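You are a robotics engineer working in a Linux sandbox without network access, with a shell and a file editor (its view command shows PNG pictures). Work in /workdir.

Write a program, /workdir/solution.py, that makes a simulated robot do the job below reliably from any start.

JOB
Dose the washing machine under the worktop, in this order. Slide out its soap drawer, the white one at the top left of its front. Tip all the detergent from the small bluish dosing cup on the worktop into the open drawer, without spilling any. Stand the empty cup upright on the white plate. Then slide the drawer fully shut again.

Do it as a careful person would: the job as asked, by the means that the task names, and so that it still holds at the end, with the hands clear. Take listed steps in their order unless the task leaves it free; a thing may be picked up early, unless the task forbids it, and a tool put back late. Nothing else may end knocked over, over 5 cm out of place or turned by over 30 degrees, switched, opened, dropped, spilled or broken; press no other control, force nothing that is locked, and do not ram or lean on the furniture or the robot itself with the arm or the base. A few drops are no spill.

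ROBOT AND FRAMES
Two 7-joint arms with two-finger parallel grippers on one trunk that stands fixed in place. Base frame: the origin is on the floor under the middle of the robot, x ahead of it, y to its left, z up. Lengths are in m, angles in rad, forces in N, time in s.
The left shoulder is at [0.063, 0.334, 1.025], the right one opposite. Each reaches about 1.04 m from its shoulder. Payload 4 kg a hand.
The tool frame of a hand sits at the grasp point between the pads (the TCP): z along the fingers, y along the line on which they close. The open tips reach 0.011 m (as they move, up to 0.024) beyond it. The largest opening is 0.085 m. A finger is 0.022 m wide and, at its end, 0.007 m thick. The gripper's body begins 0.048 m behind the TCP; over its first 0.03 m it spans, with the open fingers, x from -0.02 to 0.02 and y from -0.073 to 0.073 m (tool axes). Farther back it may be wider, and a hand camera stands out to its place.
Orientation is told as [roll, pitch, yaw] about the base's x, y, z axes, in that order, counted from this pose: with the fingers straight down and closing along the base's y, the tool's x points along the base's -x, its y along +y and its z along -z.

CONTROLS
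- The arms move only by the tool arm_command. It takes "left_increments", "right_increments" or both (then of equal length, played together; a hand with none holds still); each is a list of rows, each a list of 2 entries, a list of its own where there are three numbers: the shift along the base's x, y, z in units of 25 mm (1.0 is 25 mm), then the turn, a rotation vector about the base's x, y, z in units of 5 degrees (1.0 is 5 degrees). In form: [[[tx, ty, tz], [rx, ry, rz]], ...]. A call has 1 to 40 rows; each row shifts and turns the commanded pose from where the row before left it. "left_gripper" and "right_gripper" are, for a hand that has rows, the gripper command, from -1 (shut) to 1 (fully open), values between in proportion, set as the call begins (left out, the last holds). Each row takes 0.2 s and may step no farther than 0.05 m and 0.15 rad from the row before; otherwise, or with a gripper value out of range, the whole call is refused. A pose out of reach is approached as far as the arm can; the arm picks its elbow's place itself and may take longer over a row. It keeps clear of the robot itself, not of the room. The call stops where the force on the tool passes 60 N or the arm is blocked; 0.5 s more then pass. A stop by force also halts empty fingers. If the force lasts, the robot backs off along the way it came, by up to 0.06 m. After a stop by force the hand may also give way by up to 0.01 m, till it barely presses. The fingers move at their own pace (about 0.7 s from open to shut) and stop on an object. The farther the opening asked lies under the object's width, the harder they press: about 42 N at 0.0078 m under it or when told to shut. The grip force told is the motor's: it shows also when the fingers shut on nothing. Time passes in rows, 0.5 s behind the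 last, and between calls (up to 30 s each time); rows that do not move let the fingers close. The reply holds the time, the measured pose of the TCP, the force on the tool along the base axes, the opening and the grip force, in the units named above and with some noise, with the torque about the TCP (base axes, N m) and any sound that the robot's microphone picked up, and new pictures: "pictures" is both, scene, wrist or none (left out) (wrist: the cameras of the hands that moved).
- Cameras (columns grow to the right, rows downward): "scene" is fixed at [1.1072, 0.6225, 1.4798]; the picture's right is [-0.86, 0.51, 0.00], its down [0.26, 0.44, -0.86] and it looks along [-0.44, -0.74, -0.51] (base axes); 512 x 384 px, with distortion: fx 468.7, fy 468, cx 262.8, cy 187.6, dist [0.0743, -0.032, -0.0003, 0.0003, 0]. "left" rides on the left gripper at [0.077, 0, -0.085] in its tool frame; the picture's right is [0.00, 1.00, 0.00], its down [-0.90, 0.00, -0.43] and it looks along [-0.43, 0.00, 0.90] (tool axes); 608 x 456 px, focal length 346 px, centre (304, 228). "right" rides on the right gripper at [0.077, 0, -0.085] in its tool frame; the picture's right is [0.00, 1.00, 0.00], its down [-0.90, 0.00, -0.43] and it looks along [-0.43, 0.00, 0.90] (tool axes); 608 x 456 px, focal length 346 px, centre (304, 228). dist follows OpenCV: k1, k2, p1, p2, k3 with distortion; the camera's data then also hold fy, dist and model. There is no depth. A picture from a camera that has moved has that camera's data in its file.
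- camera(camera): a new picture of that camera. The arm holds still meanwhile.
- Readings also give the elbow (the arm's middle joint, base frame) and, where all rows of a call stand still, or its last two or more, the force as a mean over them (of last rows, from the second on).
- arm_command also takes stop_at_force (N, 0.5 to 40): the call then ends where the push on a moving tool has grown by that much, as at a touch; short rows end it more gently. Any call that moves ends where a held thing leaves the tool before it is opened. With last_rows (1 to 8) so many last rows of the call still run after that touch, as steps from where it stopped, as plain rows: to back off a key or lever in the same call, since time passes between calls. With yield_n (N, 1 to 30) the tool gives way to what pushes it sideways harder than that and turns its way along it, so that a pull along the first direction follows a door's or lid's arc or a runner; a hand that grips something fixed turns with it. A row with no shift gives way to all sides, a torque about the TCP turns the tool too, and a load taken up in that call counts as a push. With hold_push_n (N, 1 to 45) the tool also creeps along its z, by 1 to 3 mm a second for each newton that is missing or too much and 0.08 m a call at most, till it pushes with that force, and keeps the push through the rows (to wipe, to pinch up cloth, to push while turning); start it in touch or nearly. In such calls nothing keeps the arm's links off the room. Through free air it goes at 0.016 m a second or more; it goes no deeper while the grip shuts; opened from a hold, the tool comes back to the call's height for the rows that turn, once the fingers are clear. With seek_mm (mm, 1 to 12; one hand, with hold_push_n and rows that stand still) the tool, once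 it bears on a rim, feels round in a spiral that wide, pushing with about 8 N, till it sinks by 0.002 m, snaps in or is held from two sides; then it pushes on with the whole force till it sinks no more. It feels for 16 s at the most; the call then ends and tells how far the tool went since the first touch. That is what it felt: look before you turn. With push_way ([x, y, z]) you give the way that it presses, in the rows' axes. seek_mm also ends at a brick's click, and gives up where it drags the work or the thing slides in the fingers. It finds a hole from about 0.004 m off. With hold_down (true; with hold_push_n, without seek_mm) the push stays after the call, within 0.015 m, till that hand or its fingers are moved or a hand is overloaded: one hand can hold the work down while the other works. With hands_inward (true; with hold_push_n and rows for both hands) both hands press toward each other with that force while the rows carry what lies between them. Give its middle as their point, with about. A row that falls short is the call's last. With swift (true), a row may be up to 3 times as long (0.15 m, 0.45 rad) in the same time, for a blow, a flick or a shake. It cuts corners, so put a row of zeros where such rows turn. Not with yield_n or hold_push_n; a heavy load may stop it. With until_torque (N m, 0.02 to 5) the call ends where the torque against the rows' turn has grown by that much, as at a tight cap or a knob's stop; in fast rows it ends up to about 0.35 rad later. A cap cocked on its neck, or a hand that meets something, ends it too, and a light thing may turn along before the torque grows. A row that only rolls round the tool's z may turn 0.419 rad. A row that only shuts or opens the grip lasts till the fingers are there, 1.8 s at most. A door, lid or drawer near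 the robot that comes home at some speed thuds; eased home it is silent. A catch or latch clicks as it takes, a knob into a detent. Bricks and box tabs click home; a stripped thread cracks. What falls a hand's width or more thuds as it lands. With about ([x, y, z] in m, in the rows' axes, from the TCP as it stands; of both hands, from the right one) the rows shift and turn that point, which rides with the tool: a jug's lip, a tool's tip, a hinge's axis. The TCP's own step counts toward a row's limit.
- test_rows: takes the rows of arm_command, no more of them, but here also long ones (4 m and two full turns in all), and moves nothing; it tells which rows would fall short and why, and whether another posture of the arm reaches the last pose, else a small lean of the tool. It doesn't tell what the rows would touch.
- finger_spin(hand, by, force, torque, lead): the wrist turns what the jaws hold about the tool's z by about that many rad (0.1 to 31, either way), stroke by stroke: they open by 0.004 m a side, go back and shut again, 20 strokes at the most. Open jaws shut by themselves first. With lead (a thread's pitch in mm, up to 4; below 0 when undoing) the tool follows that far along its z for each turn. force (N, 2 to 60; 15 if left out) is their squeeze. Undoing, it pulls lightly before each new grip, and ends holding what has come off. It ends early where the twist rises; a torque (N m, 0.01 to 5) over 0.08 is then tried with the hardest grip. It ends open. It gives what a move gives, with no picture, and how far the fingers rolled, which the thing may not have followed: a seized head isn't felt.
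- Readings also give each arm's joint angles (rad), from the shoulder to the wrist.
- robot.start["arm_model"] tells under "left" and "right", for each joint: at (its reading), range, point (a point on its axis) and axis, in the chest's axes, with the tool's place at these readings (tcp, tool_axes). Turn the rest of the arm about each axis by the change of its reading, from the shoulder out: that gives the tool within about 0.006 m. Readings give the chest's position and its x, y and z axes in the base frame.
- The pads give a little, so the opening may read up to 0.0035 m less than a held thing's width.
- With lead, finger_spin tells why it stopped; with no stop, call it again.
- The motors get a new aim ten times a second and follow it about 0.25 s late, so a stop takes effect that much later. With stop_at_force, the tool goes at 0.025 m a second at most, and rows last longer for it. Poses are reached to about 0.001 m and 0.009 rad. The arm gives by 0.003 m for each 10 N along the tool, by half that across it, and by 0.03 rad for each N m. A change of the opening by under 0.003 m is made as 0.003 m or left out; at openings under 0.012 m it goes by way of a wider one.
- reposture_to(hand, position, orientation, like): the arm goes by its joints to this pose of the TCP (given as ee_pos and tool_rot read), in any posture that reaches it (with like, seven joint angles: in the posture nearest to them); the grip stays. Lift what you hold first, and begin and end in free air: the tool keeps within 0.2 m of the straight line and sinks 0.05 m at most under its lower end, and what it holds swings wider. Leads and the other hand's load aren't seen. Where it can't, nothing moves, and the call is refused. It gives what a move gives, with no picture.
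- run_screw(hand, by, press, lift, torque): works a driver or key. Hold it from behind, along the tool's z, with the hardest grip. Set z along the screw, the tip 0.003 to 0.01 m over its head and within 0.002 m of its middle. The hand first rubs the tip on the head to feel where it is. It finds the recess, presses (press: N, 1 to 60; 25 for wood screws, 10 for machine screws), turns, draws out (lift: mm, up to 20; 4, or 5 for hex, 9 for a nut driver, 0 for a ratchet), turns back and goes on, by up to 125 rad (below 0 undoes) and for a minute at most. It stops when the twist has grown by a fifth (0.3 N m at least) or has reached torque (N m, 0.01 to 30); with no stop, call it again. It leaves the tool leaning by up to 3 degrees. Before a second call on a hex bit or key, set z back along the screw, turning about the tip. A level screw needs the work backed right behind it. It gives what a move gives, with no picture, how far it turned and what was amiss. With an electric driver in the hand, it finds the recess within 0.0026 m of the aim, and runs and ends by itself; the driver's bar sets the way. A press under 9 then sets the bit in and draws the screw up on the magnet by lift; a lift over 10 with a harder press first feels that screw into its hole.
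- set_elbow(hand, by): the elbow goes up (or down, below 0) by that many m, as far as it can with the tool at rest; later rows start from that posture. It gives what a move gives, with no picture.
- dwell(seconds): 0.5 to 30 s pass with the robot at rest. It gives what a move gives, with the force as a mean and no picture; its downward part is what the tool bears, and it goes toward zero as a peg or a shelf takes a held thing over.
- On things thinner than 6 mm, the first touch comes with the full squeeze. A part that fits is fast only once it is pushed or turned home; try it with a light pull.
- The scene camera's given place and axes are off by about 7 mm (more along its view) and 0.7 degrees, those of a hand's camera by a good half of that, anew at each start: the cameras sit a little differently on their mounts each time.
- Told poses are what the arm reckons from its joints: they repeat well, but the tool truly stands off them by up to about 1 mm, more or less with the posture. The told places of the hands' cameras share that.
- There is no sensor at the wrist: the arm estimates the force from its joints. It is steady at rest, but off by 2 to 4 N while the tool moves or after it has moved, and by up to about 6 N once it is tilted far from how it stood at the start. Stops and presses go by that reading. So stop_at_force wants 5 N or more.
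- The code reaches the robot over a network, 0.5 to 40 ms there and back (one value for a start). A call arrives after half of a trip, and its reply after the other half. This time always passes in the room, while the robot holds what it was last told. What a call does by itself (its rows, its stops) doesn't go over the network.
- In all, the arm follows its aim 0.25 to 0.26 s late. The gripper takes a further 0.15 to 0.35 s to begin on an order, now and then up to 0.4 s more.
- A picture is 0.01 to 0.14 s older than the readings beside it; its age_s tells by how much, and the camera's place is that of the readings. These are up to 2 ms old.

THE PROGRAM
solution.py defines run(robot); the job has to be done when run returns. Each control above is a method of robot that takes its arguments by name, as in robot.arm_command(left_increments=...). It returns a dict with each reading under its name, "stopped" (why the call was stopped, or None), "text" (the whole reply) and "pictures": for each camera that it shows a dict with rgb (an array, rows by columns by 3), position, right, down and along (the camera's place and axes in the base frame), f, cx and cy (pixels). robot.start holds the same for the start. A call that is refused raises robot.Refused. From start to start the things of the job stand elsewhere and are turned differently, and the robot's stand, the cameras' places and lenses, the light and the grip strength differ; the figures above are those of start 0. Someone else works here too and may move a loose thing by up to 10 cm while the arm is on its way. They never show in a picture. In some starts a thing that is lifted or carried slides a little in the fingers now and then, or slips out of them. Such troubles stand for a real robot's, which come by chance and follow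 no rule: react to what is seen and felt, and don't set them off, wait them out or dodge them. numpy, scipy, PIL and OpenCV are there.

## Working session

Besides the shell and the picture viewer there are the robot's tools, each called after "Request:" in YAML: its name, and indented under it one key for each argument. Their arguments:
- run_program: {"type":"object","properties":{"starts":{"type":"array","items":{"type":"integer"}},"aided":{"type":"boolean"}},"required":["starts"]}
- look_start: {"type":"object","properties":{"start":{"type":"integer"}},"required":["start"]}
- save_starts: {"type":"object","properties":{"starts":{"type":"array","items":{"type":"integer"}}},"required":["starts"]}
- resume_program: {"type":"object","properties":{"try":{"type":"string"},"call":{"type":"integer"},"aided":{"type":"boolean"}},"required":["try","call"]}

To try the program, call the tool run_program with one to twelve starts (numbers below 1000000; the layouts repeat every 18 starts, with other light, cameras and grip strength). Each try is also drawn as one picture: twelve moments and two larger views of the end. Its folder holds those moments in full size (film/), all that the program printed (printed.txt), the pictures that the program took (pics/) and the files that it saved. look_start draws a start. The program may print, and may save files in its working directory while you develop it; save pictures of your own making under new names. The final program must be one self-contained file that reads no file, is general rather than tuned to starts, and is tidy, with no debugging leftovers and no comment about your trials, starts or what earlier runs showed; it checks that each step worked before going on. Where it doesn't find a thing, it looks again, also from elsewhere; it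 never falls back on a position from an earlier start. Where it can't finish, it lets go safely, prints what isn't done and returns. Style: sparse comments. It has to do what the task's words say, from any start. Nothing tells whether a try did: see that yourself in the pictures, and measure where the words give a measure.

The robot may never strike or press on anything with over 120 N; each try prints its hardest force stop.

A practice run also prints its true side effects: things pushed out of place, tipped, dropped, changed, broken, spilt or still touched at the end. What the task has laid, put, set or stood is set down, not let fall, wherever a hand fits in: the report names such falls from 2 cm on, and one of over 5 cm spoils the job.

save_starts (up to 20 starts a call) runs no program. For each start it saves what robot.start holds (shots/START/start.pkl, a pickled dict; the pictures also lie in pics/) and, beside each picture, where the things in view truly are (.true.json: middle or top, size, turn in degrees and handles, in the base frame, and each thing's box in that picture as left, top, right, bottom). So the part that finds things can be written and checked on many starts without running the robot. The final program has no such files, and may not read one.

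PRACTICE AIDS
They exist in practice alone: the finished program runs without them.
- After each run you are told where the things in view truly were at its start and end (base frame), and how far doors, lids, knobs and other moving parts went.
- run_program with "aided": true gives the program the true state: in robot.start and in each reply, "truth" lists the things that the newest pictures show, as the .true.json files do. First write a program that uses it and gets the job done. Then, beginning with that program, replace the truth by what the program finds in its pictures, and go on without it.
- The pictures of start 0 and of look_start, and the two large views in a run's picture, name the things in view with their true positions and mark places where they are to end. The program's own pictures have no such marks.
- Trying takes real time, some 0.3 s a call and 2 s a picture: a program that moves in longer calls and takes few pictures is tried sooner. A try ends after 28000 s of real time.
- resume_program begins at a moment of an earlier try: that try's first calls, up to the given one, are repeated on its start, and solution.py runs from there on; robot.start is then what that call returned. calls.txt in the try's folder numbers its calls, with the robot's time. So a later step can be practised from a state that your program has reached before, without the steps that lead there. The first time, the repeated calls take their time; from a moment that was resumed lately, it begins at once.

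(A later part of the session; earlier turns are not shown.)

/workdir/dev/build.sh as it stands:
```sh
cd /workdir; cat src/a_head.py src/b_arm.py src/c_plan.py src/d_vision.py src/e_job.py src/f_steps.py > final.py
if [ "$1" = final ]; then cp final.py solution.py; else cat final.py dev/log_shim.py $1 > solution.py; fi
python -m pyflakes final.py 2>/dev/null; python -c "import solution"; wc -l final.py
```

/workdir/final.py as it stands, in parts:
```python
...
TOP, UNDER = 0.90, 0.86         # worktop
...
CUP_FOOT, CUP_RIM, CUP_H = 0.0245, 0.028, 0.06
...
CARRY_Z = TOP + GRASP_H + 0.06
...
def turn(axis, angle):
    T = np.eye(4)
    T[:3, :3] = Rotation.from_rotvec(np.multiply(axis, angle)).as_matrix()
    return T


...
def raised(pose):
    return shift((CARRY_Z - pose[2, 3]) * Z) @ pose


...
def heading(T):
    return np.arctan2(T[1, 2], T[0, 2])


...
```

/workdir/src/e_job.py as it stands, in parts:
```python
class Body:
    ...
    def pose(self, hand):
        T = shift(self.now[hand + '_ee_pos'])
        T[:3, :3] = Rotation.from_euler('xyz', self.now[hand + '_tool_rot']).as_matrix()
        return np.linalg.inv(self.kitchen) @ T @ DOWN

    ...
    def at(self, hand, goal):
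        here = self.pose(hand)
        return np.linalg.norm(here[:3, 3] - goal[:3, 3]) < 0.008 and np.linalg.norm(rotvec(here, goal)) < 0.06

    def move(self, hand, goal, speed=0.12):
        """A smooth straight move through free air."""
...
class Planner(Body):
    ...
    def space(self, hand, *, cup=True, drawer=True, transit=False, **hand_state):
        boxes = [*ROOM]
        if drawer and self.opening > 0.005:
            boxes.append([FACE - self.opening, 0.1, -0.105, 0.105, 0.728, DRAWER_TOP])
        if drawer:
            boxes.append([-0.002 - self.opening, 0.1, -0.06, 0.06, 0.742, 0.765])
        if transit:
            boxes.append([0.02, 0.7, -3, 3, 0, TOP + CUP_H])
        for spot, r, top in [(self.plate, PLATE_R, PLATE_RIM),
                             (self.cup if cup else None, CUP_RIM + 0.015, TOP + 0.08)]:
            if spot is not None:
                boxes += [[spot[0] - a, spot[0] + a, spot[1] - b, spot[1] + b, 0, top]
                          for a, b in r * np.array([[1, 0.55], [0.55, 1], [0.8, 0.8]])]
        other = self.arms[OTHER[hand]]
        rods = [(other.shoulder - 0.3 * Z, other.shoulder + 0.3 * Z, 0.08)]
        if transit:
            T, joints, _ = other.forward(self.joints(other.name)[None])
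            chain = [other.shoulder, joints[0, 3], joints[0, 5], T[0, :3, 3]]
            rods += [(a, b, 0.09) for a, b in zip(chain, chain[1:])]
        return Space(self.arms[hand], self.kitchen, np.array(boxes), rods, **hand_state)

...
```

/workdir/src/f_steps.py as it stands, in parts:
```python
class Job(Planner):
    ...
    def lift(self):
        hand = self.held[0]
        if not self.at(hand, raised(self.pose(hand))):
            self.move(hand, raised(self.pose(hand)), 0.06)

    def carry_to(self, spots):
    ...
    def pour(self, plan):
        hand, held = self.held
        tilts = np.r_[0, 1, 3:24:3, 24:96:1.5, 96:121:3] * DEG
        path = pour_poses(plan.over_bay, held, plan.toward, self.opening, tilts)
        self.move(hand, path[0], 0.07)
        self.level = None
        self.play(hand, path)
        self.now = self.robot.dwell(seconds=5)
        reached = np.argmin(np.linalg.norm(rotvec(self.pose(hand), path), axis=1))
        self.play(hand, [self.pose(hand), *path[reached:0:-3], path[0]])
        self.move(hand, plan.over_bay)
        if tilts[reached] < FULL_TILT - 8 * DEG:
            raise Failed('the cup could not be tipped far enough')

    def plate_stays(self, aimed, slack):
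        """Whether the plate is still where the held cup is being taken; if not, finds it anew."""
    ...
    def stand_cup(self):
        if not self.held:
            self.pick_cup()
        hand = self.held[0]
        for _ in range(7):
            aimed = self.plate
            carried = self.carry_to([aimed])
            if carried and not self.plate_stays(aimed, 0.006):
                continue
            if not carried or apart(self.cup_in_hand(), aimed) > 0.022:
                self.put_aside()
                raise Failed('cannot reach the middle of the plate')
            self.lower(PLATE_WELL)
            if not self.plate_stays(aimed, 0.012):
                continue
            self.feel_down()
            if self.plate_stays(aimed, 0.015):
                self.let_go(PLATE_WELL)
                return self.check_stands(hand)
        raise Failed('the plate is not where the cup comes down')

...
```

Request:
run_program:
  starts: [100,101]

```text
start 100: the program ran to its end; ended at 140 s after 62 calls; force stops 0; side effects: dosing cup tipped; dosing cup is still touched; picture: runs/010_start100/film.png
truly, at the start (base frame, m): washing machine soap drawer middle [0.723, -0.153, 0.77], slid to 0.0 (shut 0.0, open 0.2); detergent dosing cup middle [0.727, -0.124, 0.93], turned -50.0 degrees; white side plate middle [1.012, -0.011, 0.91], turned -102.0 degrees; dishwasher start key middle [0.6, 0.242, 0.75], slid to -0.0 (shut 0.0, open 0.003); dishwasher programme key middle [0.649, 0.292, 0.75], slid to -0.0 (shut 0.0, open 0.003)
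truly, at the end (base frame, m): washing machine soap drawer middle [0.596, -0.026, 0.77], slid to 0.1795 (shut 0.0, open 0.2); detergent dosing cup middle [0.615, -0.013, 0.993], turned -52.0 degrees; washing machine soap drawer inside top [0.643, -0.011, 0.741], turned -135.0 degrees; white side plate middle [1.012, -0.011, 0.91], turned -102.0 degrees; washing machine program dial middle [0.532, -0.214, 0.776], turned to -0.0 degrees (shut 0.0, open 315.0); dishwasher start key middle [0.6, 0.242, 0.75], slid to -0.0 (shut 0.0, open 0.003); washing machine power button middle [0.43, -0.328, 0.76], slid to -0.0 (shut 0.0, open 0.002)
truly, parts that move: washing machine soap drawer slides from 0 (shut) to 200 (open) mm: 0 at the start, 0 to 179.5 on the way, 179.5 at the end; dishwasher start key slides from 0 (shut) to 3 (open) mm: -0 at the start, -0 to -0 on the way, -0 at the end; dishwasher programme key slides from 0 (shut) to 3 (open) mm: -0 at the start, -0 to -0 on the way, -0 at the end; washing machine program dial turns from 0 (shut) to 315 (open) degrees: -0 at the start, -0 to -0 on the way, -0 at the end; washing machine power button slides from 0 (shut) to 2 (open) mm: -0 at the start, -0 to -0 on the way, -0 at the end; washing machine start button slides from 0 (shut) to 2 (open) mm: -0 at the start, -0 to -0 on the way, -0 at the end; washing machine door turns from 0 (shut) to 130 (open) degrees: 0 at the start, 0 to 0 on the way, 0 at the end; dishwasher door turns from 0 (shut) to 88 (open) degrees: 28 at the start, 28 to 28 on the way, 28 at the end
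Stopped: row 2 steps farther than a row can; nothing moved. Not done: pour the detergent, stand the cup on the plate, shut the drawer.

start 101: the program ran to its end; ended at 105 s after 48 calls; force stops 0; side effects: dosing cup tipped; dosing cup is still touched; picture: runs/010_start101/film.png
truly, at the start (base frame, m): washing machine soap drawer middle [0.758, -0.117, 0.77], slid to 0.0 (shut 0.0, open 0.2); detergent dosing cup middle [0.609, -0.242, 0.93], turned 33.0 degrees; white side plate middle [0.913, -0.208, 0.91], turned -4.0 degrees; dishwasher start key middle [0.635, 0.278, 0.75], slid to -0.0 (shut 0.0, open 0.003)
truly, at the end (base frame, m): washing machine soap drawer middle [0.63, 0.011, 0.77], slid to 0.1808 (shut 0.0, open 0.2); detergent dosing cup middle [0.652, 0.021, 0.996], turned -166.0 degrees; washing machine soap drawer inside top [0.678, 0.026, 0.741], turned -135.0 degrees; white side plate middle [0.913, -0.208, 0.91], turned -4.0 degrees; washing machine program dial middle [0.568, -0.178, 0.776], turned to -0.0 degrees (shut 0.0, open 315.0); dishwasher start key middle [0.635, 0.278, 0.75], slid to -0.0 (shut 0.0, open 0.003); dishwasher programme key middle [0.685, 0.328, 0.75], slid to -0.0 (shut 0.0, open 0.003); washing machine power button middle [0.466, -0.292, 0.76], slid to -0.0 (shut 0.0, open 0.002)
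truly, parts that move: washing machine soap drawer slides from 0 (shut) to 200 (open) mm: 0 at the start, 0 to 180.8 on the way, 180.8 at the end; dishwasher start key slides from 0 (shut) to 3 (open) mm: -0 at the start, -0 to -0 on the way, -0 at the end; washing machine program dial turns from 0 (shut) to 315 (open) degrees: -0 at the start, -0 to -0 on the way, -0 at the end; washing machine power button slides from 0 (shut) to 2 (open) mm: -0 at the start, -0 to -0 on the way, -0 at the end; washing machine start button slides from 0 (shut) to 2 (open) mm: -0 at the start, -0 to -0 on the way, -0 at the end; dishwasher programme key slides from 0 (shut) to 3 (open) mm: -0 at the start, -0 to -0 on the way, -0 at the end; washing machine door turns from 0 (shut) to 130 (open) degrees: 0 at the start, 0 to 0 on the way, 0 at the end
Stopped: row 2 steps farther than a row can; nothing moved. Not done: pour the detergent, stand the cup on the plate, shut the drawer.
```

```bash
cd /workdir && python - <<'EOF'
p='src/f_steps.py'; s=open(p).read()
s=s.replace("path[reached:0:-3]","path[reached:0:-2]")
s=s.replace("""        hand = self.held[0]
        if not self.at(hand, raised(self.pose(hand))):
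            self.move(hand, raised(self.pose(hand)), 0.06)
""","""        \"\"\"Brings the held cup upright to carrying height.\"\"\"
        hand, held = self.held
        here, grasp = self.pose(hand), np.linalg.inv(held)
        goal = turn(Z, heading(here) - heading(grasp)) @ grasp
        goal[:3, 3] = *here[:2, 3], CARRY_Z
        if not self.at(hand, goal):
            self.move(hand, goal, 0.06)
""")
open(p,'w').write(s)
EOF
bash dev/build.sh; cut -c1-200 runs/010_start100/log.txt
```

```text
1289 final.py
   # guess_kitchen [ 0.6651 -0.0813 -0.78  ] 208.2297
1 look_at rep r t 5.6 p [-0.1777 -0.2842  1.0171] F [-0.4 -0.9  1.3] gap 0.0851 0.0 q [ 0.73  0.52  0.29  1.44 -0.08  1.78  1.75] ('like', 0.06)
2 look_at rep r t 8.9 p [-0.1925 -0.363   0.8595] F [-0.8  3.4  0.8] gap 0.0851 0.1 q [ 0.85  1.04  0.48  1.57 -0.17  1.74  0.86] ('like', 0.06)
3 look_at rep r t 10.8 p [-0.1419 -0.4383  0.8674] F [-0.1  1.9 -0.8] gap 0.0851 0.1 q [0.89 1.1  0.25 1.78 0.25 1.62 0.69] ('like', 0.01)
4 look_at rep r t 12.7 p [-0.0843 -0.44    0.8595] F [-0.2  1.9 -1. ] gap 0.0851 0.0 q [0.94 1.18 0.03 1.98 0.65 1.5  0.54] ('like', 0.01)
5 look_at rep r t 17.6 p [-0.0946 -0.2447  0.8224] F [ 1.6  2.4 -0.6] gap 0.0851 0.0 q [ 1.15  1.24  0.2   1.58  0.78  1.52 -0.93] ('like', 0.01)
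6 look_at rep r t 22.6 p [-0.1851 -0.0501  0.8638] F [ 2.4  1.3 -2.5] gap 0.0851 0.0 q [ 1.38  1.31  0.39  1.19  0.88  1.52 -2.39] ('like', 0.04)
7 look_at picture right
   # marks 8
   # marks 29
   # find_detergent 0.3853 [0.0812 0.0737 0.9   ]
   # find_plate 0.8333 [0.195 0.346 0.905]
8 open_drawer arm r t 25.7 p [-0.1707 -0.0435  0.8637] F [ 2.3  1.1 -2.3] gap 0.05 0.0 q [ 1.38  1.31  0.39  1.19  0.88  1.52 -2.39] 
9 open_drawer rep r t 28.4 p [-0.2123 -0.1143  0.6409] F [ 2.1  1.8 -1.1] gap 0.0504 0.0 q [ 1.33  1.38  0.37  1.26  0.35  1.08 -2.03] ('like', 0.01)
10 open_drawer rep r t 30.7 p [-0.3045 -0.1294  0.5047] F [-0.1  1.4  0.1] gap 0.0504 0.1 q [ 1.28  1.44  0.34  1.34 -0.18  0.64 -1.69] ('like', 0.01)
11 open_drawer rep r t 32.9 p [-0.3218 -0.0773  0.4482] F [ 1.2 -0.2  0.2] gap 0.0504 0.0 q [ 1.22  1.51  0.3   1.41 -0.66  0.2  -1.38] ('like', 0.04)
12 open_drawer rep r t 35.1 p [-0.21   -0.0569  0.4469] F [ 0.1  0.1 -0.8] gap 0.0504 0.0 q [ 1.17  1.58  0.26  1.49 -1.23 -0.26 -0.98] ('like', 0.02)
13 open_drawer rep r t 37.8 p [-0.1972  0.0083  0.489 ] F [ 1.2  2.3 -1.3] gap 0.0504 0.0 q [ 1.08  1.6   0.03  1.25 -1.65 -0.7  -1.63] ('like', 0.01)
14 open_drawer rep r t 39.9 p [-0.1011  0.0465  0.7295] F [ 0.8  2.2 -2.4] gap 0.0504 0.0 q [ 1.16  1.46  0.24  1.1  -1.96 -1.21 -1.29] ('like', 0.03)
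15 open_drawer rep r t 42.1 p [-0.0743 -0.0001  0.7767] F [ 0.8  2.2 -2.3] gap 0.0504 0.0 q [ 1.21  1.47  0.44  1.05 -2.26 -1.33 -0.81] ('like', 0.05)
16 open_drawer picture right
   # marks 7
17 open_drawer arm r t 43.4 p [-0.0742  0.0002  0.7759] F [ 2.1  2.  -2.4] gap 0.0451 0.0 q [ 1.21  1.48  0.44  1.04 -2.25 -1.34 -0.8 ] 
18 open_drawer arm r t 44.7 p [-0.0388 -0.0008  0.7559] F [-0.1  1.4 -2. ] gap 0.0451 0.1 q [ 1.16  1.51  0.45  1.05 -2.23 -1.28 -0.84] 
19 open_drawer arm r t 46.1 p [-0.0151  0.001   0.7562] F [ 1.4  1.5 -1.5] gap 0.0451 0.1 q [ 1.13  1.51  0.46  1.06 -2.21 -1.25 -0.84] 
20 touch arm r t 50.6 p [-0.0012  0.0004  0.756 ] F [-0.6  1.4 -2.2] gap 0.0451 0.0 q [ 1.11  1.51  0.47  1.06 -2.19 -1.23 -0.84]  stopped in row 20 (right hand): the force on the tool change
21 touch arm r t 52.5 p [-0.001   0.0005  0.7559] F [-1.   1.1 -2.1] gap 0.0451 0.5 q [ 1.11  1.51  0.47  1.06 -2.19 -1.23 -0.84]  stopped in row 7 (right hand): the force on the tool changed
22 open_drawer arm r t 53.3 p [-0.0033 -0.0006  0.756 ] F [ 2.6  2.7 -1.6] gap 0.0451 0.1 q [ 1.11  1.51  0.46  1.07 -2.19 -1.23 -0.85] 
23 open_drawer arm r t 54.6 p [-0.0039  0.0003  0.7574] F [1.3 0.6 0.3] gap 0.0269 22.1 q [ 1.11  1.51  0.46  1.07 -2.19 -1.24 -0.84] 
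24 open_drawer arm r t 55.7 p [-0.0226  0.0002  0.7574] F [4.  3.3 0.8] gap 0.0269 21.7 q [ 1.13  1.51  0.45  1.05 -2.2  -1.27 -0.84] 
25 open_drawer arm r t 57.6 p [-0.0737  0.0004  0.7574] F [3.3 1.5 1.7] gap 0.0269 21.9 q [ 1.19  1.52  0.41  1.   -2.23 -1.37 -0.82] 
26 open_drawer arm r t 59.6 p [-0.1285  0.0006  0.7572] F [4.4 5.2 2.4] gap 0.0269 21.3 q [ 1.25  1.54  0.38  0.91 -2.26 -1.48 -0.79] 
27 open_drawer arm r t 61.5 p [-0.1834  0.0008  0.7575] F [3.1 5.1 1.1] gap 0.0269 22.0 q [ 1.31  1.58  0.36  0.78 -2.31 -1.59 -0.74] 
28 open_drawer arm r t 63.0 p [-0.1838  0.0007  0.7573] F [-0.5  1.5 -1.9] gap 0.0465 0.1 q [ 1.31  1.58  0.36  0.78 -2.31 -1.59 -0.74] 
29 open_drawer arm r t 64.4 p [-0.2155 -0.0006  0.7557] F [ 3.   1.7 -1.8] gap 0.0465 0.0 q [ 1.33  1.6   0.34  0.71 -2.32 -1.65 -0.72] 
30 open_drawer arm r t 66.3 p [-0.2157 -0.001   0.8557] F [ 1.2  2.8 -1.7] gap 0.0465 0.0 q [ 1.36  1.38  0.36  0.88 -2.29 -1.64 -0.67] 
31 pick_cup picture scene
   # find_detergent 0.3878 [0.0813 0.0728 0.9   ]
   # find_plate 0.8333 [0.194 0.345 0.905]
32 make_room rep r t 73.2 p [-0.2418  0.1222  0.8626] F [ 2.5 -0.  -0.8] gap 0.0465 0.1 q [ 1.35  1.23  0.3   1.12 -1.96 -1.12 -0.43] ('like', 0.04)
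33 make_room rep r t 75.3 p [-0.3558  0.1651  0.8369] F [1.8 0.7 0. ] gap 0.0465 0.1 q [ 1.3   1.07  0.16  1.36 -1.55 -0.65 -0.22] ('like', 0.02)
34 make_room rep r t 77.5 p [-0.4707 -0.0233  0.7342] F [ 1.8 -0.1  1. ] gap 0.0465 0.1 q [ 1.27  0.9   0.04  1.79 -1.17 -0.14  0.21] ('like', 0.03)
35 make_room rep r t 79.7 p [-0.515  -0.0639  0.8593] F [ 0.9 -0.1 -0.7] gap 0.0465 0.1 q [ 1.18  0.63  0.09  1.82 -1.05  0.37 -0.06] ('like', 0.03)
36 make_room rep r t 81.8 p [-0.5138 -0.1591  0.9886] F [-0.4  0.1  0.6] gap 0.0465 0.0 q [ 1.04  0.37  0.07  1.85 -0.91  0.85 -0.33] ('like', 0.02)
37 make_room rep r t 83.8 p [-0.5017 -0.3198  1.0998] F [-0.4 -0.4  0.9] gap 0.0465 0.0 q [ 1.18  0.06 -0.02  1.72 -0.45  1.3  -0.5 ] ('like', 0.05)
38 make_room rep r t 85.9 p [-0.3654 -0.4202  1.1919] F [-1.2  1.1 -1. ] gap 0.0465 0.0 q [ 1.34 -0.25 -0.04  1.6  -0.01  1.75 -0.65] ('like', 0.06)
39 pick_cup rep l t 88.1 p [-0.181  -0.0155  1.0559] F [-0.8  0.6  0.4] gap 0.0851 0.0 q [ 0.14  0.38 -0.49  1.46  0.04  1.03  2.01] ('like', 0.02)
40 pick_cup rep l t 90.4 p [-0.0812 -0.0223  1.0243] F [-1.2  0.4  0.7] gap 0.0851 0.0 q [ 0.19  0.47 -0.44  1.59 -0.08  0.51  1.49] ('like', 0.02)
41 pick_cup rep l t 92.7 p [-0.0198  0.0006  1.0115] F [-0.7  1.3  0.3] gap 0.0851 0.0 q [ 0.23  0.56 -0.42  1.72 -0.3  -0.02  1.08] ('like', 0.14)
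42 pick_cup rep l t 95.4 p [-0.0046  0.0498  1.0099] F [-2.1 -0.5 -1.6] gap 0.0851 0.1 q [ 0.31  0.64 -0.34  1.85 -0.26 -0.53  0.39] ('like', 0.02)
43 take_cup picture left
   # find_detergent 0.5548 [0.0922 0.0177 0.9   ]
   # find_glass 0.0498 [0.0709 0.0865 0.9   ]
   # find_glass 0.8198 [0.0893 0.0184 0.9   ]
44 take_cup arm l t 96.4 p [-0.0048  0.0497  1.0112] F [-0.9  1.3 -1.3] gap 0.0851 0.1 q [ 0.31  0.64 -0.34  1.85 -0.27 -0.54  0.38] 
45 pick_cup rep l t 101.8 p [0.0018 0.0026 1.0106] F [-0.6  1.5  0. ] gap 0.0851 0.1 q [ 0.35  0.63 -0.36  1.86 -0.24 -0.54  0.39] ('like', 0.01)
46 take_cup picture left
   # find_detergent 0.5673 [0.0915 0.0183 0.9   ]
   # find_glass 0.8333 [0.0883 0.0174 0.9   ]
47 take_cup arm l t 103.6 p [0.0387 0.0077 0.976 ] F [-0.7  1.1  1.4] gap 0.0851 0.1 q [ 0.37  0.76 -0.35  1.76 -0.22 -0.56  0.39] 
48 take_cup picture left
   # find_detergent 0.5669 [0.0927 0.0187 0.9   ]
   # find_glass 0.8248 [0.0886 0.0176 0.9   ]
49 take_cup arm l t 105.7 p [0.0854 0.0173 0.9362] F [-2.3  2.1  0. ] gap 0.0851 0.1 q [ 0.4   0.9  -0.33  1.59 -0.2  -0.53  0.4 ] 
50 take_cup picture left
   # find_detergent 0.5547 [0.0952 0.0185 0.9   ]
   # find_glass 0.7549 [0.0899 0.0176 0.9   ]
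51 take_cup arm l t 107.6 p [0.0851 0.0174 0.9361] F [-2.6  1.4  0.1] gap 0.0522 20.0 q [ 0.4   0.9  -0.33  1.59 -0.2  -0.53  0.4 ] 
52 measure_level picture left
   # find_level 0.0372
53 lift arm l t 110.0 p [0.0849 0.0172 0.9945] F [-0.5  1.6 -2.7] gap 0.0522 20.0 q [ 0.42  0.79 -0.29  1.57 -0.26 -0.41  0.41] 
54 measure_level picture left
   # find_level 0.0368
55 dose arm l t 113.8 p [-0.0697  0.0391  0.994 ] F [-0.4  0.7 -0.4] gap 0.0514 20.0 q [ 0.27  0.58 -0.35  2.08 -0.18 -0.7   0.29] 
56 measure_level picture left
   # find_level 0.035
57 pour arm l t 117.4 p [-0.0761 -0.0001  0.8772] F [ 0.   2.1 -0.3] gap 0.0514 20.0 q [ 0.39  0.88 -0.34  2.15 -0.21 -1.1   0.3 ] 
58 pour arm l t 125.9 p [-0.0755 -0.0028  0.8797] F [-0.5  1.6 -0.5] gap 0.05 20.5 q [-0.4   1.21 -1.09  1.87  0.23 -0.13 -0.35] 
59 pour arm l t 131.4 p [-0.0735  0.0226  0.8988] F [ 0.2  2.  -0.8] gap 0.05 21.1 q [-0.56  1.69 -1.4   1.56  0.02  0.41 -0.48] 
60 pour dwe l t 137.0 p [-0.0725  0.0222  0.8983] F [-0.3  1.6 -2.1] gap 0.05 20.7 q [-0.56  1.69 -1.4   1.56  0.02  0.41 -0.48] 
61 arm_command REFUSED row 2 steps farther than a row can; nothing moved 0
62 lift arm l t 140.1 p [-0.0731  0.0219  0.9938] F [-2.5  2.2 -1.8] gap 0.0493 19.5 q [-0.56  1.49 -1.44  1.59 -0.08  0.41 -0.58] 
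```

Request:
run_program:
  starts: [102,103]

```text
start 102: the program ran to its end; ended at 172 s after 75 calls; force stops 0; side effects: none; picture: runs/011_start102/film.png
truly, at the start (base frame, m): washing machine soap drawer middle [0.669, 0.403, 0.77], slid to 0.0 (shut 0.0, open 0.2); detergent dosing cup middle [0.737, 0.272, 0.93], turned -79.0 degrees; white side plate middle [0.684, 0.79, 0.91], turned -150.0 degrees; washing machine power button middle [0.586, 0.072, 0.76], slid to -0.0 (shut 0.0, open 0.002); washing machine start button middle [0.586, -0.033, 0.76], slid to -0.0 (shut 0.0, open 0.002); washing machine program dial middle [0.578, 0.225, 0.776], turned to -0.0 degrees (shut 0.0, open 315.0); dishwasher start key middle [0.303, 0.595, 0.75], slid to -0.0 (shut 0.0, open 0.003)
truly, at the end (base frame, m): washing machine soap drawer middle [0.669, 0.403, 0.77], slid to -0.0 (shut 0.0, open 0.2); detergent dosing cup middle [0.681, 0.789, 0.935], turned -20.0 degrees; white side plate middle [0.684, 0.79, 0.91], turned -150.0 degrees; washing machine program dial middle [0.578, 0.225, 0.776], turned to -0.0 degrees (shut 0.0, open 315.0); dishwasher start key middle [0.303, 0.595, 0.75], slid to -0.0 (shut 0.0, open 0.003); dishwasher programme key middle [0.303, 0.665, 0.75], slid to -0.0 (shut 0.0, open 0.003); washing machine door middle [0.585, 0.218, 0.442], turned to 0.0 degrees (shut 0.0, open 130.0)
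truly, parts that move: washing machine soap drawer slides from 0 (shut) to 200 (open) mm: 0 at the start, 0 to 177.6 on the way, -0 at the end; washing machine power button slides from 0 (shut) to 2 (open) mm: -0 at the start, -0 to -0 on the way, -0 at the end; washing machine start button slides from 0 (shut) to 2 (open) mm: -0 at the start, -0 to -0 on the way, -0 at the end; washing machine program dial turns from 0 (shut) to 315 (open) degrees: -0 at the start, -0 to -0 on the way, -0 at the end; dishwasher start key slides from 0 (shut) to 3 (open) mm: -0 at the start, -0 to -0 on the way, -0 at the end; dishwasher programme key slides from 0 (shut) to 3 (open) mm: -0 at the start, -0 to -0 on the way, -0 at the end; washing machine door turns from 0 (shut) to 130 (open) degrees: 0 at the start, 0 to 0 on the way, 0 at the end; oven door turns from 0 (shut) to 88 (open) degrees: -0 at the start, -0 to -0 on the way, -0 at the end
Done.

start 103: the program ran to its end; ended at 176 s after 103 calls; force stops 0; side effects: none; picture: runs/011_start103/film.png
truly, at the start (base frame, m): washing machine soap drawer middle [0.895, -0.091, 0.77], slid to 0.0 (shut 0.0, open 0.2); detergent dosing cup middle [0.938, 0.01, 0.93], turned -37.0 degrees; white side plate middle [0.733, 0.199, 0.91], turned 55.0 degrees; dishwasher programme key middle [0.451, -0.164, 0.75], slid to -0.0 (shut 0.0, open 0.003); dishwasher start key middle [0.5, -0.213, 0.75], slid to -0.0 (shut 0.0, open 0.003)
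truly, at the end (base frame, m): washing machine soap drawer middle [0.895, -0.091, 0.77], slid to -0.0 (shut 0.0, open 0.2); detergent dosing cup middle [0.733, 0.203, 0.935], turned -29.0 degrees; white side plate middle [0.733, 0.199, 0.91], turned 55.0 degrees; washing machine program dial middle [0.956, -0.281, 0.776], turned to -0.0 degrees (shut 0.0, open 315.0); dishwasher start key middle [0.5, -0.213, 0.75], slid to -0.0 (shut 0.0, open 0.003); dishwasher programme key middle [0.451, -0.164, 0.75], slid to -0.0 (shut 0.0, open 0.003); washing machine door middle [0.967, -0.281, 0.442], turned to 0.0 degrees (shut 0.0, open 130.0)
truly, parts that move: washing machine soap drawer slides from 0 (shut) to 200 (open) mm: 0 at the start, 0 to 180.3 on the way, -0 at the end; dishwasher programme key slides from 0 (shut) to 3 (open) mm: -0 at the start, -0 to -0 on the way, -0 at the end; dishwasher start key slides from 0 (shut) to 3 (open) mm: -0 at the start, -0 to -0 on the way, -0 at the end; washing machine program dial turns from 0 (shut) to 315 (open) degrees: -0 at the start, -0 to -0 on the way, -0 at the end; washing machine power button slides from 0 (shut) to 2 (open) mm: -0 at the start, -0 to -0 on the way, -0 at the end; washing machine door turns from 0 (shut) to 130 (open) degrees: 0 at the start, 0 to 0 on the way, 0 at the end; dishwasher upper rack slides from 0 (shut) to 380 (open) mm: 0 at the start, 0 to 0 on the way, 0 at the end
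Trying again: the plate is not where the cup comes down.
Trying again: the plate is not where the cup comes down.
Done.
```

```bash
cd /workdir && grep -n "" runs/011_start103/log.txt | sed -n '/measure_level/,$p' | cut -d: -f2- | cut -c1-130 | tail -n +12 | head -90; cat runs/010_start100/calls.txt | head -16 | cut -c1-200
```

```text
43 pour dwe r t 94.2 p [-0.0812  0.0281  0.8979] F [ 0.6 -0.6  2.5] gap 0.0496 41.5 q [ 0.56  1.06  0.01  1.77 -0.99 -1.28  2.46] 
44 pour arm r t 101.5 p [-0.094   0.0087  0.8777] F [-0.8  0.2  1.3] gap 0.0496 40.9 q [-0.71  1.27 -1.07  1.87  0.06 -0.48  1.1 ]
45 pour arm r t 103.8 p [-0.0704  0.0415  0.9944] F [-0.2  0.5  1.6] gap 0.0496 41.4 q [-0.64  0.95 -1.09  1.87 -0.18 -0.39  1.03]
46 dose picture scene
   # find_plate 0.8333 [0.191 0.309 0.905]
47 carry_to arm r t 110.4 p [0.1873 0.3088 0.994 ] F [0.2 0.1 1.3] gap 0.0496 41.6 q [ 0.28  0.99 -0.76  1.37 -0.71 -0.46  1.21] 
48 measure_level picture right
   # find_level None
49 carry_to arm r t 111.4 p [0.1881 0.3102 0.9938] F [ 0.1 -0.3  1.1] gap 0.0496 41.5 q [ 0.28  0.99 -0.76  1.37 -0.71 -0.46  1.21
50 plate_stays picture right
   # find_plate 0.5752 [0.197 0.318 0.905]
51 carry_to arm r t 112.5 p [0.1935 0.318  0.9942] F [-1.8  0.2  2.5] gap 0.0496 40.8 q [ 0.3   1.   -0.75  1.35 -0.72 -0.44  1.22
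52 plate_stays picture right
   # find_plate 0.534 [0.197 0.312 0.905]
53 carry_to arm r t 113.5 p [0.1929 0.3129 0.9938] F [ 0.1 -0.6  2.1] gap 0.0496 41.4 q [ 0.29  0.99 -0.74  1.35 -0.72 -0.44  1.22
54 plate_stays picture right
   # find_plate 0.534 [0.197 0.318 0.905]
55 carry_to arm r t 114.6 p [0.1937 0.3182 0.9939] F [ 1.5 -1.2  1.8] gap 0.0496 41.2 q [ 0.3   0.99 -0.74  1.35 -0.72 -0.45  1.22
56 plate_stays picture right
   # find_plate 0.534 [0.197 0.312 0.905]
57 carry_to arm r t 115.7 p [0.1935 0.3123 0.9943] F [ 1.1 -1.6  2.3] gap 0.0496 41.4 q [ 0.29  0.99 -0.74  1.35 -0.72 -0.44  1.22
58 plate_stays picture right
   # find_plate 0.534 [0.197 0.318 0.905]
59 carry_to arm r t 116.7 p [0.1932 0.3193 0.994 ] F [-1.2 -1.8  2.2] gap 0.0496 40.9 q [ 0.3   0.99 -0.74  1.35 -0.72 -0.45  1.21
60 plate_stays picture right
   # find_plate 0.5382 [0.197 0.312 0.905]
61 carry_to arm r t 117.8 p [0.1936 0.311  0.9933] F [ 0.1 -1.1  1. ] gap 0.0496 41.4 q [ 0.29  0.99 -0.74  1.35 -0.72 -0.44  1.21
62 plate_stays picture right
   # find_plate 0.534 [0.197 0.318 0.905]
63 carry_to arm r t 118.9 p [0.194  0.3193 0.9944] F [ 1.2 -0.2 -0.1] gap 0.0496 41.7 q [ 0.31  0.99 -0.73  1.35 -0.73 -0.45  1.21
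64 plate_stays picture right
   # find_plate 0.5556 [0.197 0.312 0.905]
65 carry_to arm r t 119.9 p [0.1925 0.313  0.9943] F [ 0.1 -0.3  1.3] gap 0.0496 41.4 q [ 0.3   0.99 -0.73  1.35 -0.71 -0.44  1.2 
66 plate_stays picture right
   # find_plate 0.5102 [0.197 0.318 0.905]
67 carry_to arm r t 121.0 p [0.1945 0.3187 0.993 ] F [-0.1  0.6  1.7] gap 0.0496 41.1 q [ 0.31  0.99 -0.73  1.35 -0.72 -0.45  1.2 
68 plate_stays picture right
   # find_plate 0.534 [0.197 0.312 0.905]
69 carry_to arm r t 122.0 p [0.193  0.3123 0.9941] F [0.1 1.  0. ] gap 0.0496 41.3 q [ 0.29  0.99 -0.74  1.35 -0.72 -0.44  1.22] 
70 plate_stays picture right
   # find_plate 0.4839 [0.197 0.318 0.905]
71 carry_to arm r t 123.1 p [0.1938 0.3179 0.9944] F [-1.7 -0.7 -0.5] gap 0.0496 41.7 q [ 0.3   0.99 -0.74  1.35 -0.72 -0.45  1.22
72 plate_stays picture right
   # find_plate 0.4931 [0.194 0.312 0.905]
73 carry_to arm r t 124.2 p [0.1901 0.3128 0.9939] F [ 0.9 -0.1 -0.1] gap 0.0496 41.7 q [ 0.29  0.99 -0.75  1.36 -0.71 -0.45  1.21
74 plate_stays picture right
   # find_plate 0.5556 [0.197 0.318 0.905]
75 carry_to arm r t 125.3 p [0.1933 0.3177 0.9938] F [ 0.7 -0.3  0.2] gap 0.0496 41.2 q [ 0.3   0.99 -0.74  1.35 -0.72 -0.45  1.21
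76 plate_stays picture right
   # find_plate 0.5291 [0.197 0.312 0.905]
77 carry_to arm r t 126.3 p [0.1935 0.3132 0.9942] F [0.3 0.1 1.8] gap 0.0496 41.6 q [ 0.3   0.99 -0.74  1.35 -0.72 -0.44  1.21] 
78 plate_stays picture right
   # find_plate 0.5102 [0.197 0.318 0.905]
79 carry_to arm r t 127.4 p [0.1938 0.3185 0.994 ] F [-0.1 -0.3  0.7] gap 0.0496 41.1 q [ 0.3   0.99 -0.74  1.35 -0.72 -0.45  1.21
80 plate_stays picture right
   # find_plate 0.534 [0.197 0.312 0.905]
81 carry_to arm r t 128.5 p [0.193  0.3127 0.9934] F [1.6 0.  1.1] gap 0.0496 41.5 q [ 0.3   0.99 -0.74  1.35 -0.71 -0.44  1.2 ] 
82 plate_stays picture right
   # find_plate 0.534 [0.197 0.318 0.905]
83 carry_to arm r t 129.6 p [0.1933 0.3181 0.9947] F [ 2.2 -1.1  1.2] gap 0.0496 41.0 q [ 0.3   0.99 -0.73  1.35 -0.72 -0.45  1.2 
84 plate_stays picture right
   # find_plate 0.4839 [0.195 0.314 0.905]
85 lower arm r t 131.0 p [0.1937 0.3178 0.9647] F [ 0.2 -1.2  0.9] gap 0.0496 41.6 q [ 0.28  1.06 -0.78  1.36 -0.63 -0.49  1.18] 
86 plate_stays picture right
   # find_plate 0.7055 [0.194 0.315 0.905]
87 touch arm r t 138.2 p [0.1935 0.3181 0.9406] F [-0.8 -2.3  1.4] gap 0.0496 41.0 q [ 0.27  1.11 -0.8   1.37 -0.54 -0.53  1.13]  
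88 touch arm r t 140.4 p [0.1934 0.318  0.9406] F [-1.1 -2.3  0.7] gap 0.0496 41.0 q [ 0.27  1.1  -0.79  1.37 -0.54 -0.53  1.12]  
89 plate_stays picture right
   # find_plate 0.7143 [0.1898 0.3156 0.905 ]
90 let_go arm r t 141.6 p [0.1933 0.3181 0.9404] F [-1.1 -1.6 -0.6] gap 0.0851 0.1 q [ 0.27  1.1  -0.79  1.37 -0.54 -0.53  1.12] 
91 let_go arm r t 144.5 p [0.1092 0.327  1.0149] F [0.4 0.8 0.8] gap 0.0851 0.0 q [ 0.17  0.86 -0.85  1.67 -0.6  -0.58  1.06] 
92 check_stands picture right
   # find_plate 0.7881 [0.197 0.315 0.905]
   # find_glass 0.6984 [0.2001 0.3176 0.905 ]
93 check_stands arm r t 146.0 p [0.109  0.3274 1.0651] F [-0.5  0.4  0.3] gap 0.0851 0.0 q [ 0.19  0.74 -0.8   1.62 -0.76 -0.46  1
94 shut_drawer arm r t 149.5 p [0.1088 0.3275 1.0655] F [-0.1 -0.3  0.8] gap 0.0 33.5 q [ 0.19  0.74 -0.8   1.62 -0.76 -0.46  1.14
95 shut_drawer rep r t 151.7 p [0.073  0.1237 1.0476] F [0.1 0.4 1.9] gap 0.0 33.0 q [ 0.    0.81 -0.64  1.69 -0.25 -0.65  1.2 ] (
96 shut_drawer rep r t 154.0 p [0.0025 0.0054 1.0239] F [ 0.3 -0.7  0.8] gap 0.0 33.5 q [-0.13  0.85 -0.39  1.75  0.3  -0.83  1.18
97 shut_drawer rep r t 156.4 p [-0.0904 -0.0318  0.9656] F [0.7 0.6 1.6] gap 0.0 33.6 q [-0.32  0.91 -0.23  1.81  0.82 -1.01  1.24
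98 shut_drawer rep r t 158.7 p [-0.2157  0.0001  0.8827] F [ 0.8 -0.1  1.7] gap 0.0 33.7 q [-0.51  0.97 -0.06  1.87  1.35 -1.18  1
99 shut_drawer arm r t 160.4 p [-0.2153 -0.      0.803 ] F [-0.1 -0.4  0.6] gap 0.0 33.4 q [-0.51  1.16 -0.07  1.81  1.32 -1.2   1
100 shut_drawer arm r t 167.3 p [-0.0137  0.0002  0.8041] F [0.1 0.6 0.2] gap 0.0 33.7 q [-0.2   1.25 -0.18  1.44  1.12 -0.92  1.2
101 touch arm r t 172.0 p [0.0007 0.0007 0.8038] F [-1.3  1.6  0.8] gap 0.0 33.7 q [-0.18  1.26 -0.18  1.4   1.12 -0.9   1.21]  he
102 touch arm r t 173.8 p [0.0008 0.0008 0.8038] F [-2.1  1.6  0.9] gap 0.0 34.0 q [-0.18  1.26 -0.18  1.4   1.12 -0.9   1.21]  st
103 shut_drawer arm r t 176.3 p [-0.1177 -0.0002  0.8041] F [-0.1  0.1  0.7] gap 0.0 33.2 q [-0.36  1.19 -0.13  1.67  1.19 -1.08  
1 5.6 s reposture_to
2 8.9 s reposture_to
3 10.8 s reposture_to
4 12.7 s reposture_to
5 17.6 s reposture_to
6 22.6 s reposture_to
7 22.6 s camera
8 25.7 s arm_command
9 28.4 s reposture_to
10 30.7 s reposture_to
11 32.9 s reposture_to
12 35.1 s reposture_to
13 37.8 s reposture_to
14 39.9 s reposture_to
15 42.1 s reposture_to
16 42.1 s camera
```

View /workdir/runs/011_start102/film.png

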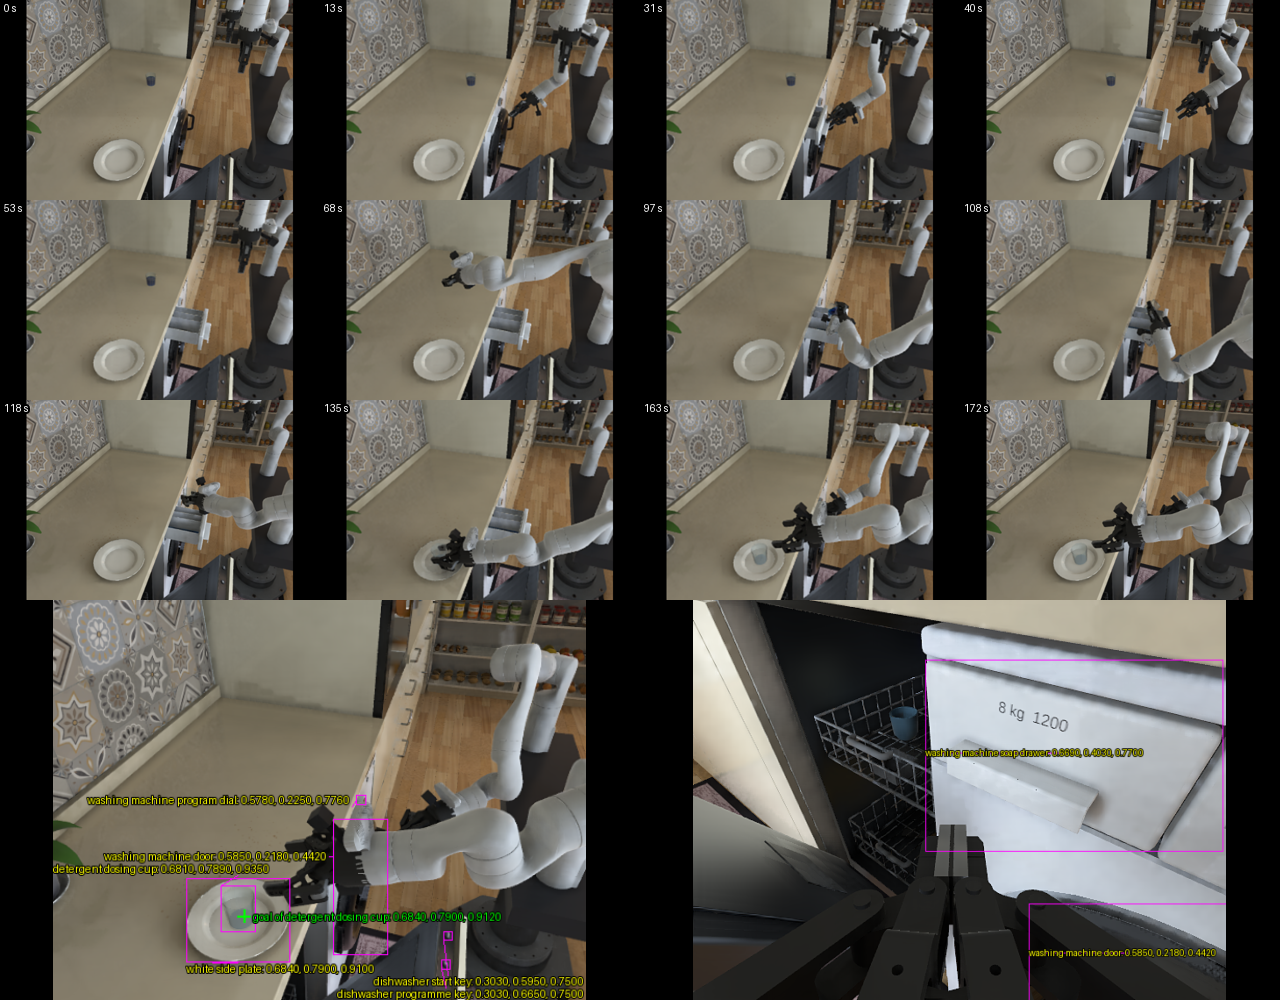

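```bash
cd /workdir && python - <<'EOF'
p='src/f_steps.py'; s=open(p).read()
s=s.replace("plate_stays(aimed, 0.012)","plate_stays(aimed, 0.016)").replace("plate_stays(aimed, 0.015)","plate_stays(aimed, 0.018)").replace("plate_stays(aimed, 0.006)","plate_stays(aimed, 0.01)")
open(p,'w').write(s)
p='src/e_job.py'; s=open(p).read()
s=s.replace("boxes.append([0.02, 0.7, -3, 3, 0, TOP + CUP_H])","boxes += [[0.02, 0.7, -3, 3, 0, TOP + CUP_H], [-3, 3, -3, 3, 0, 0.55]]")
open(p,'w').write(s)
EOF
bash dev/build.sh; cat dev/feas.py
```

```text
1289 final.py
import sys,time,pickle; sys.path.insert(0,'dev')
from geo import mframe,truths
exec(''.join(open(f'src/{f}.py').read() for f in ['a_head','b_arm','c_plan','e_job']))
np.set_printoptions(precision=2,suppress=True,linewidth=170)
class Rb: pass
def mk(s):
    r=Rb(); r.start=pickle.load(open(f'shots/{s}/start.pkl','rb')); o,M=mframe(s); K=np.eye(4); K[:3,:3]=M; K[:3,3]=o
    j=Job(r); j.kitchen=K; T=truths(s); f=lambda n,z:np.r_[((np.array(T[n]['centre'])-o)@M)[:2],z]
    j.cup=f('detergent dosing cup',TOP); j.plate=f('white side plate',PLATE_WELL); return j
ang=lambda T:(round(heading(T)/DEG),round(-np.arcsin(T[2,2])/DEG))
if __name__=='__main__':
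  for s in range(18):
    j=mk(s); t0=time.time(); out=[]
    b=best([p for h in j.arms for p in j.pull_plans(h)],1); out+=['pull']+[(p.hand[0],round(p.cost,1),ang(p.grasp)) for p in b]
    j.opening=PULL
    b=best([p for h in j.arms for p in j.push_plans(h)],1); out+=['push']+[(p.hand[0],round(p.cost,1),ang(p.home)) for p in b]
    t1=time.time()
    for h in j.arms:
        g=j.grasp_plans(h); p=j.pour_plans(g); pl=j.place_plans(p,j.plate)
        out+=[h[0],len(g),len(p)]+[(round(p.cost,1),ang(p.grasp),ang(p.over_bay)[0],round(wrap(p.toward-heading(p.over_bay))/DEG),ang(p.over_spot)[0]) for p in pl[:1]]
    print(s,*[str(o).replace('np.float64','') for o in out],round(t1-t0,1),round(time.time()-t1,1))
```

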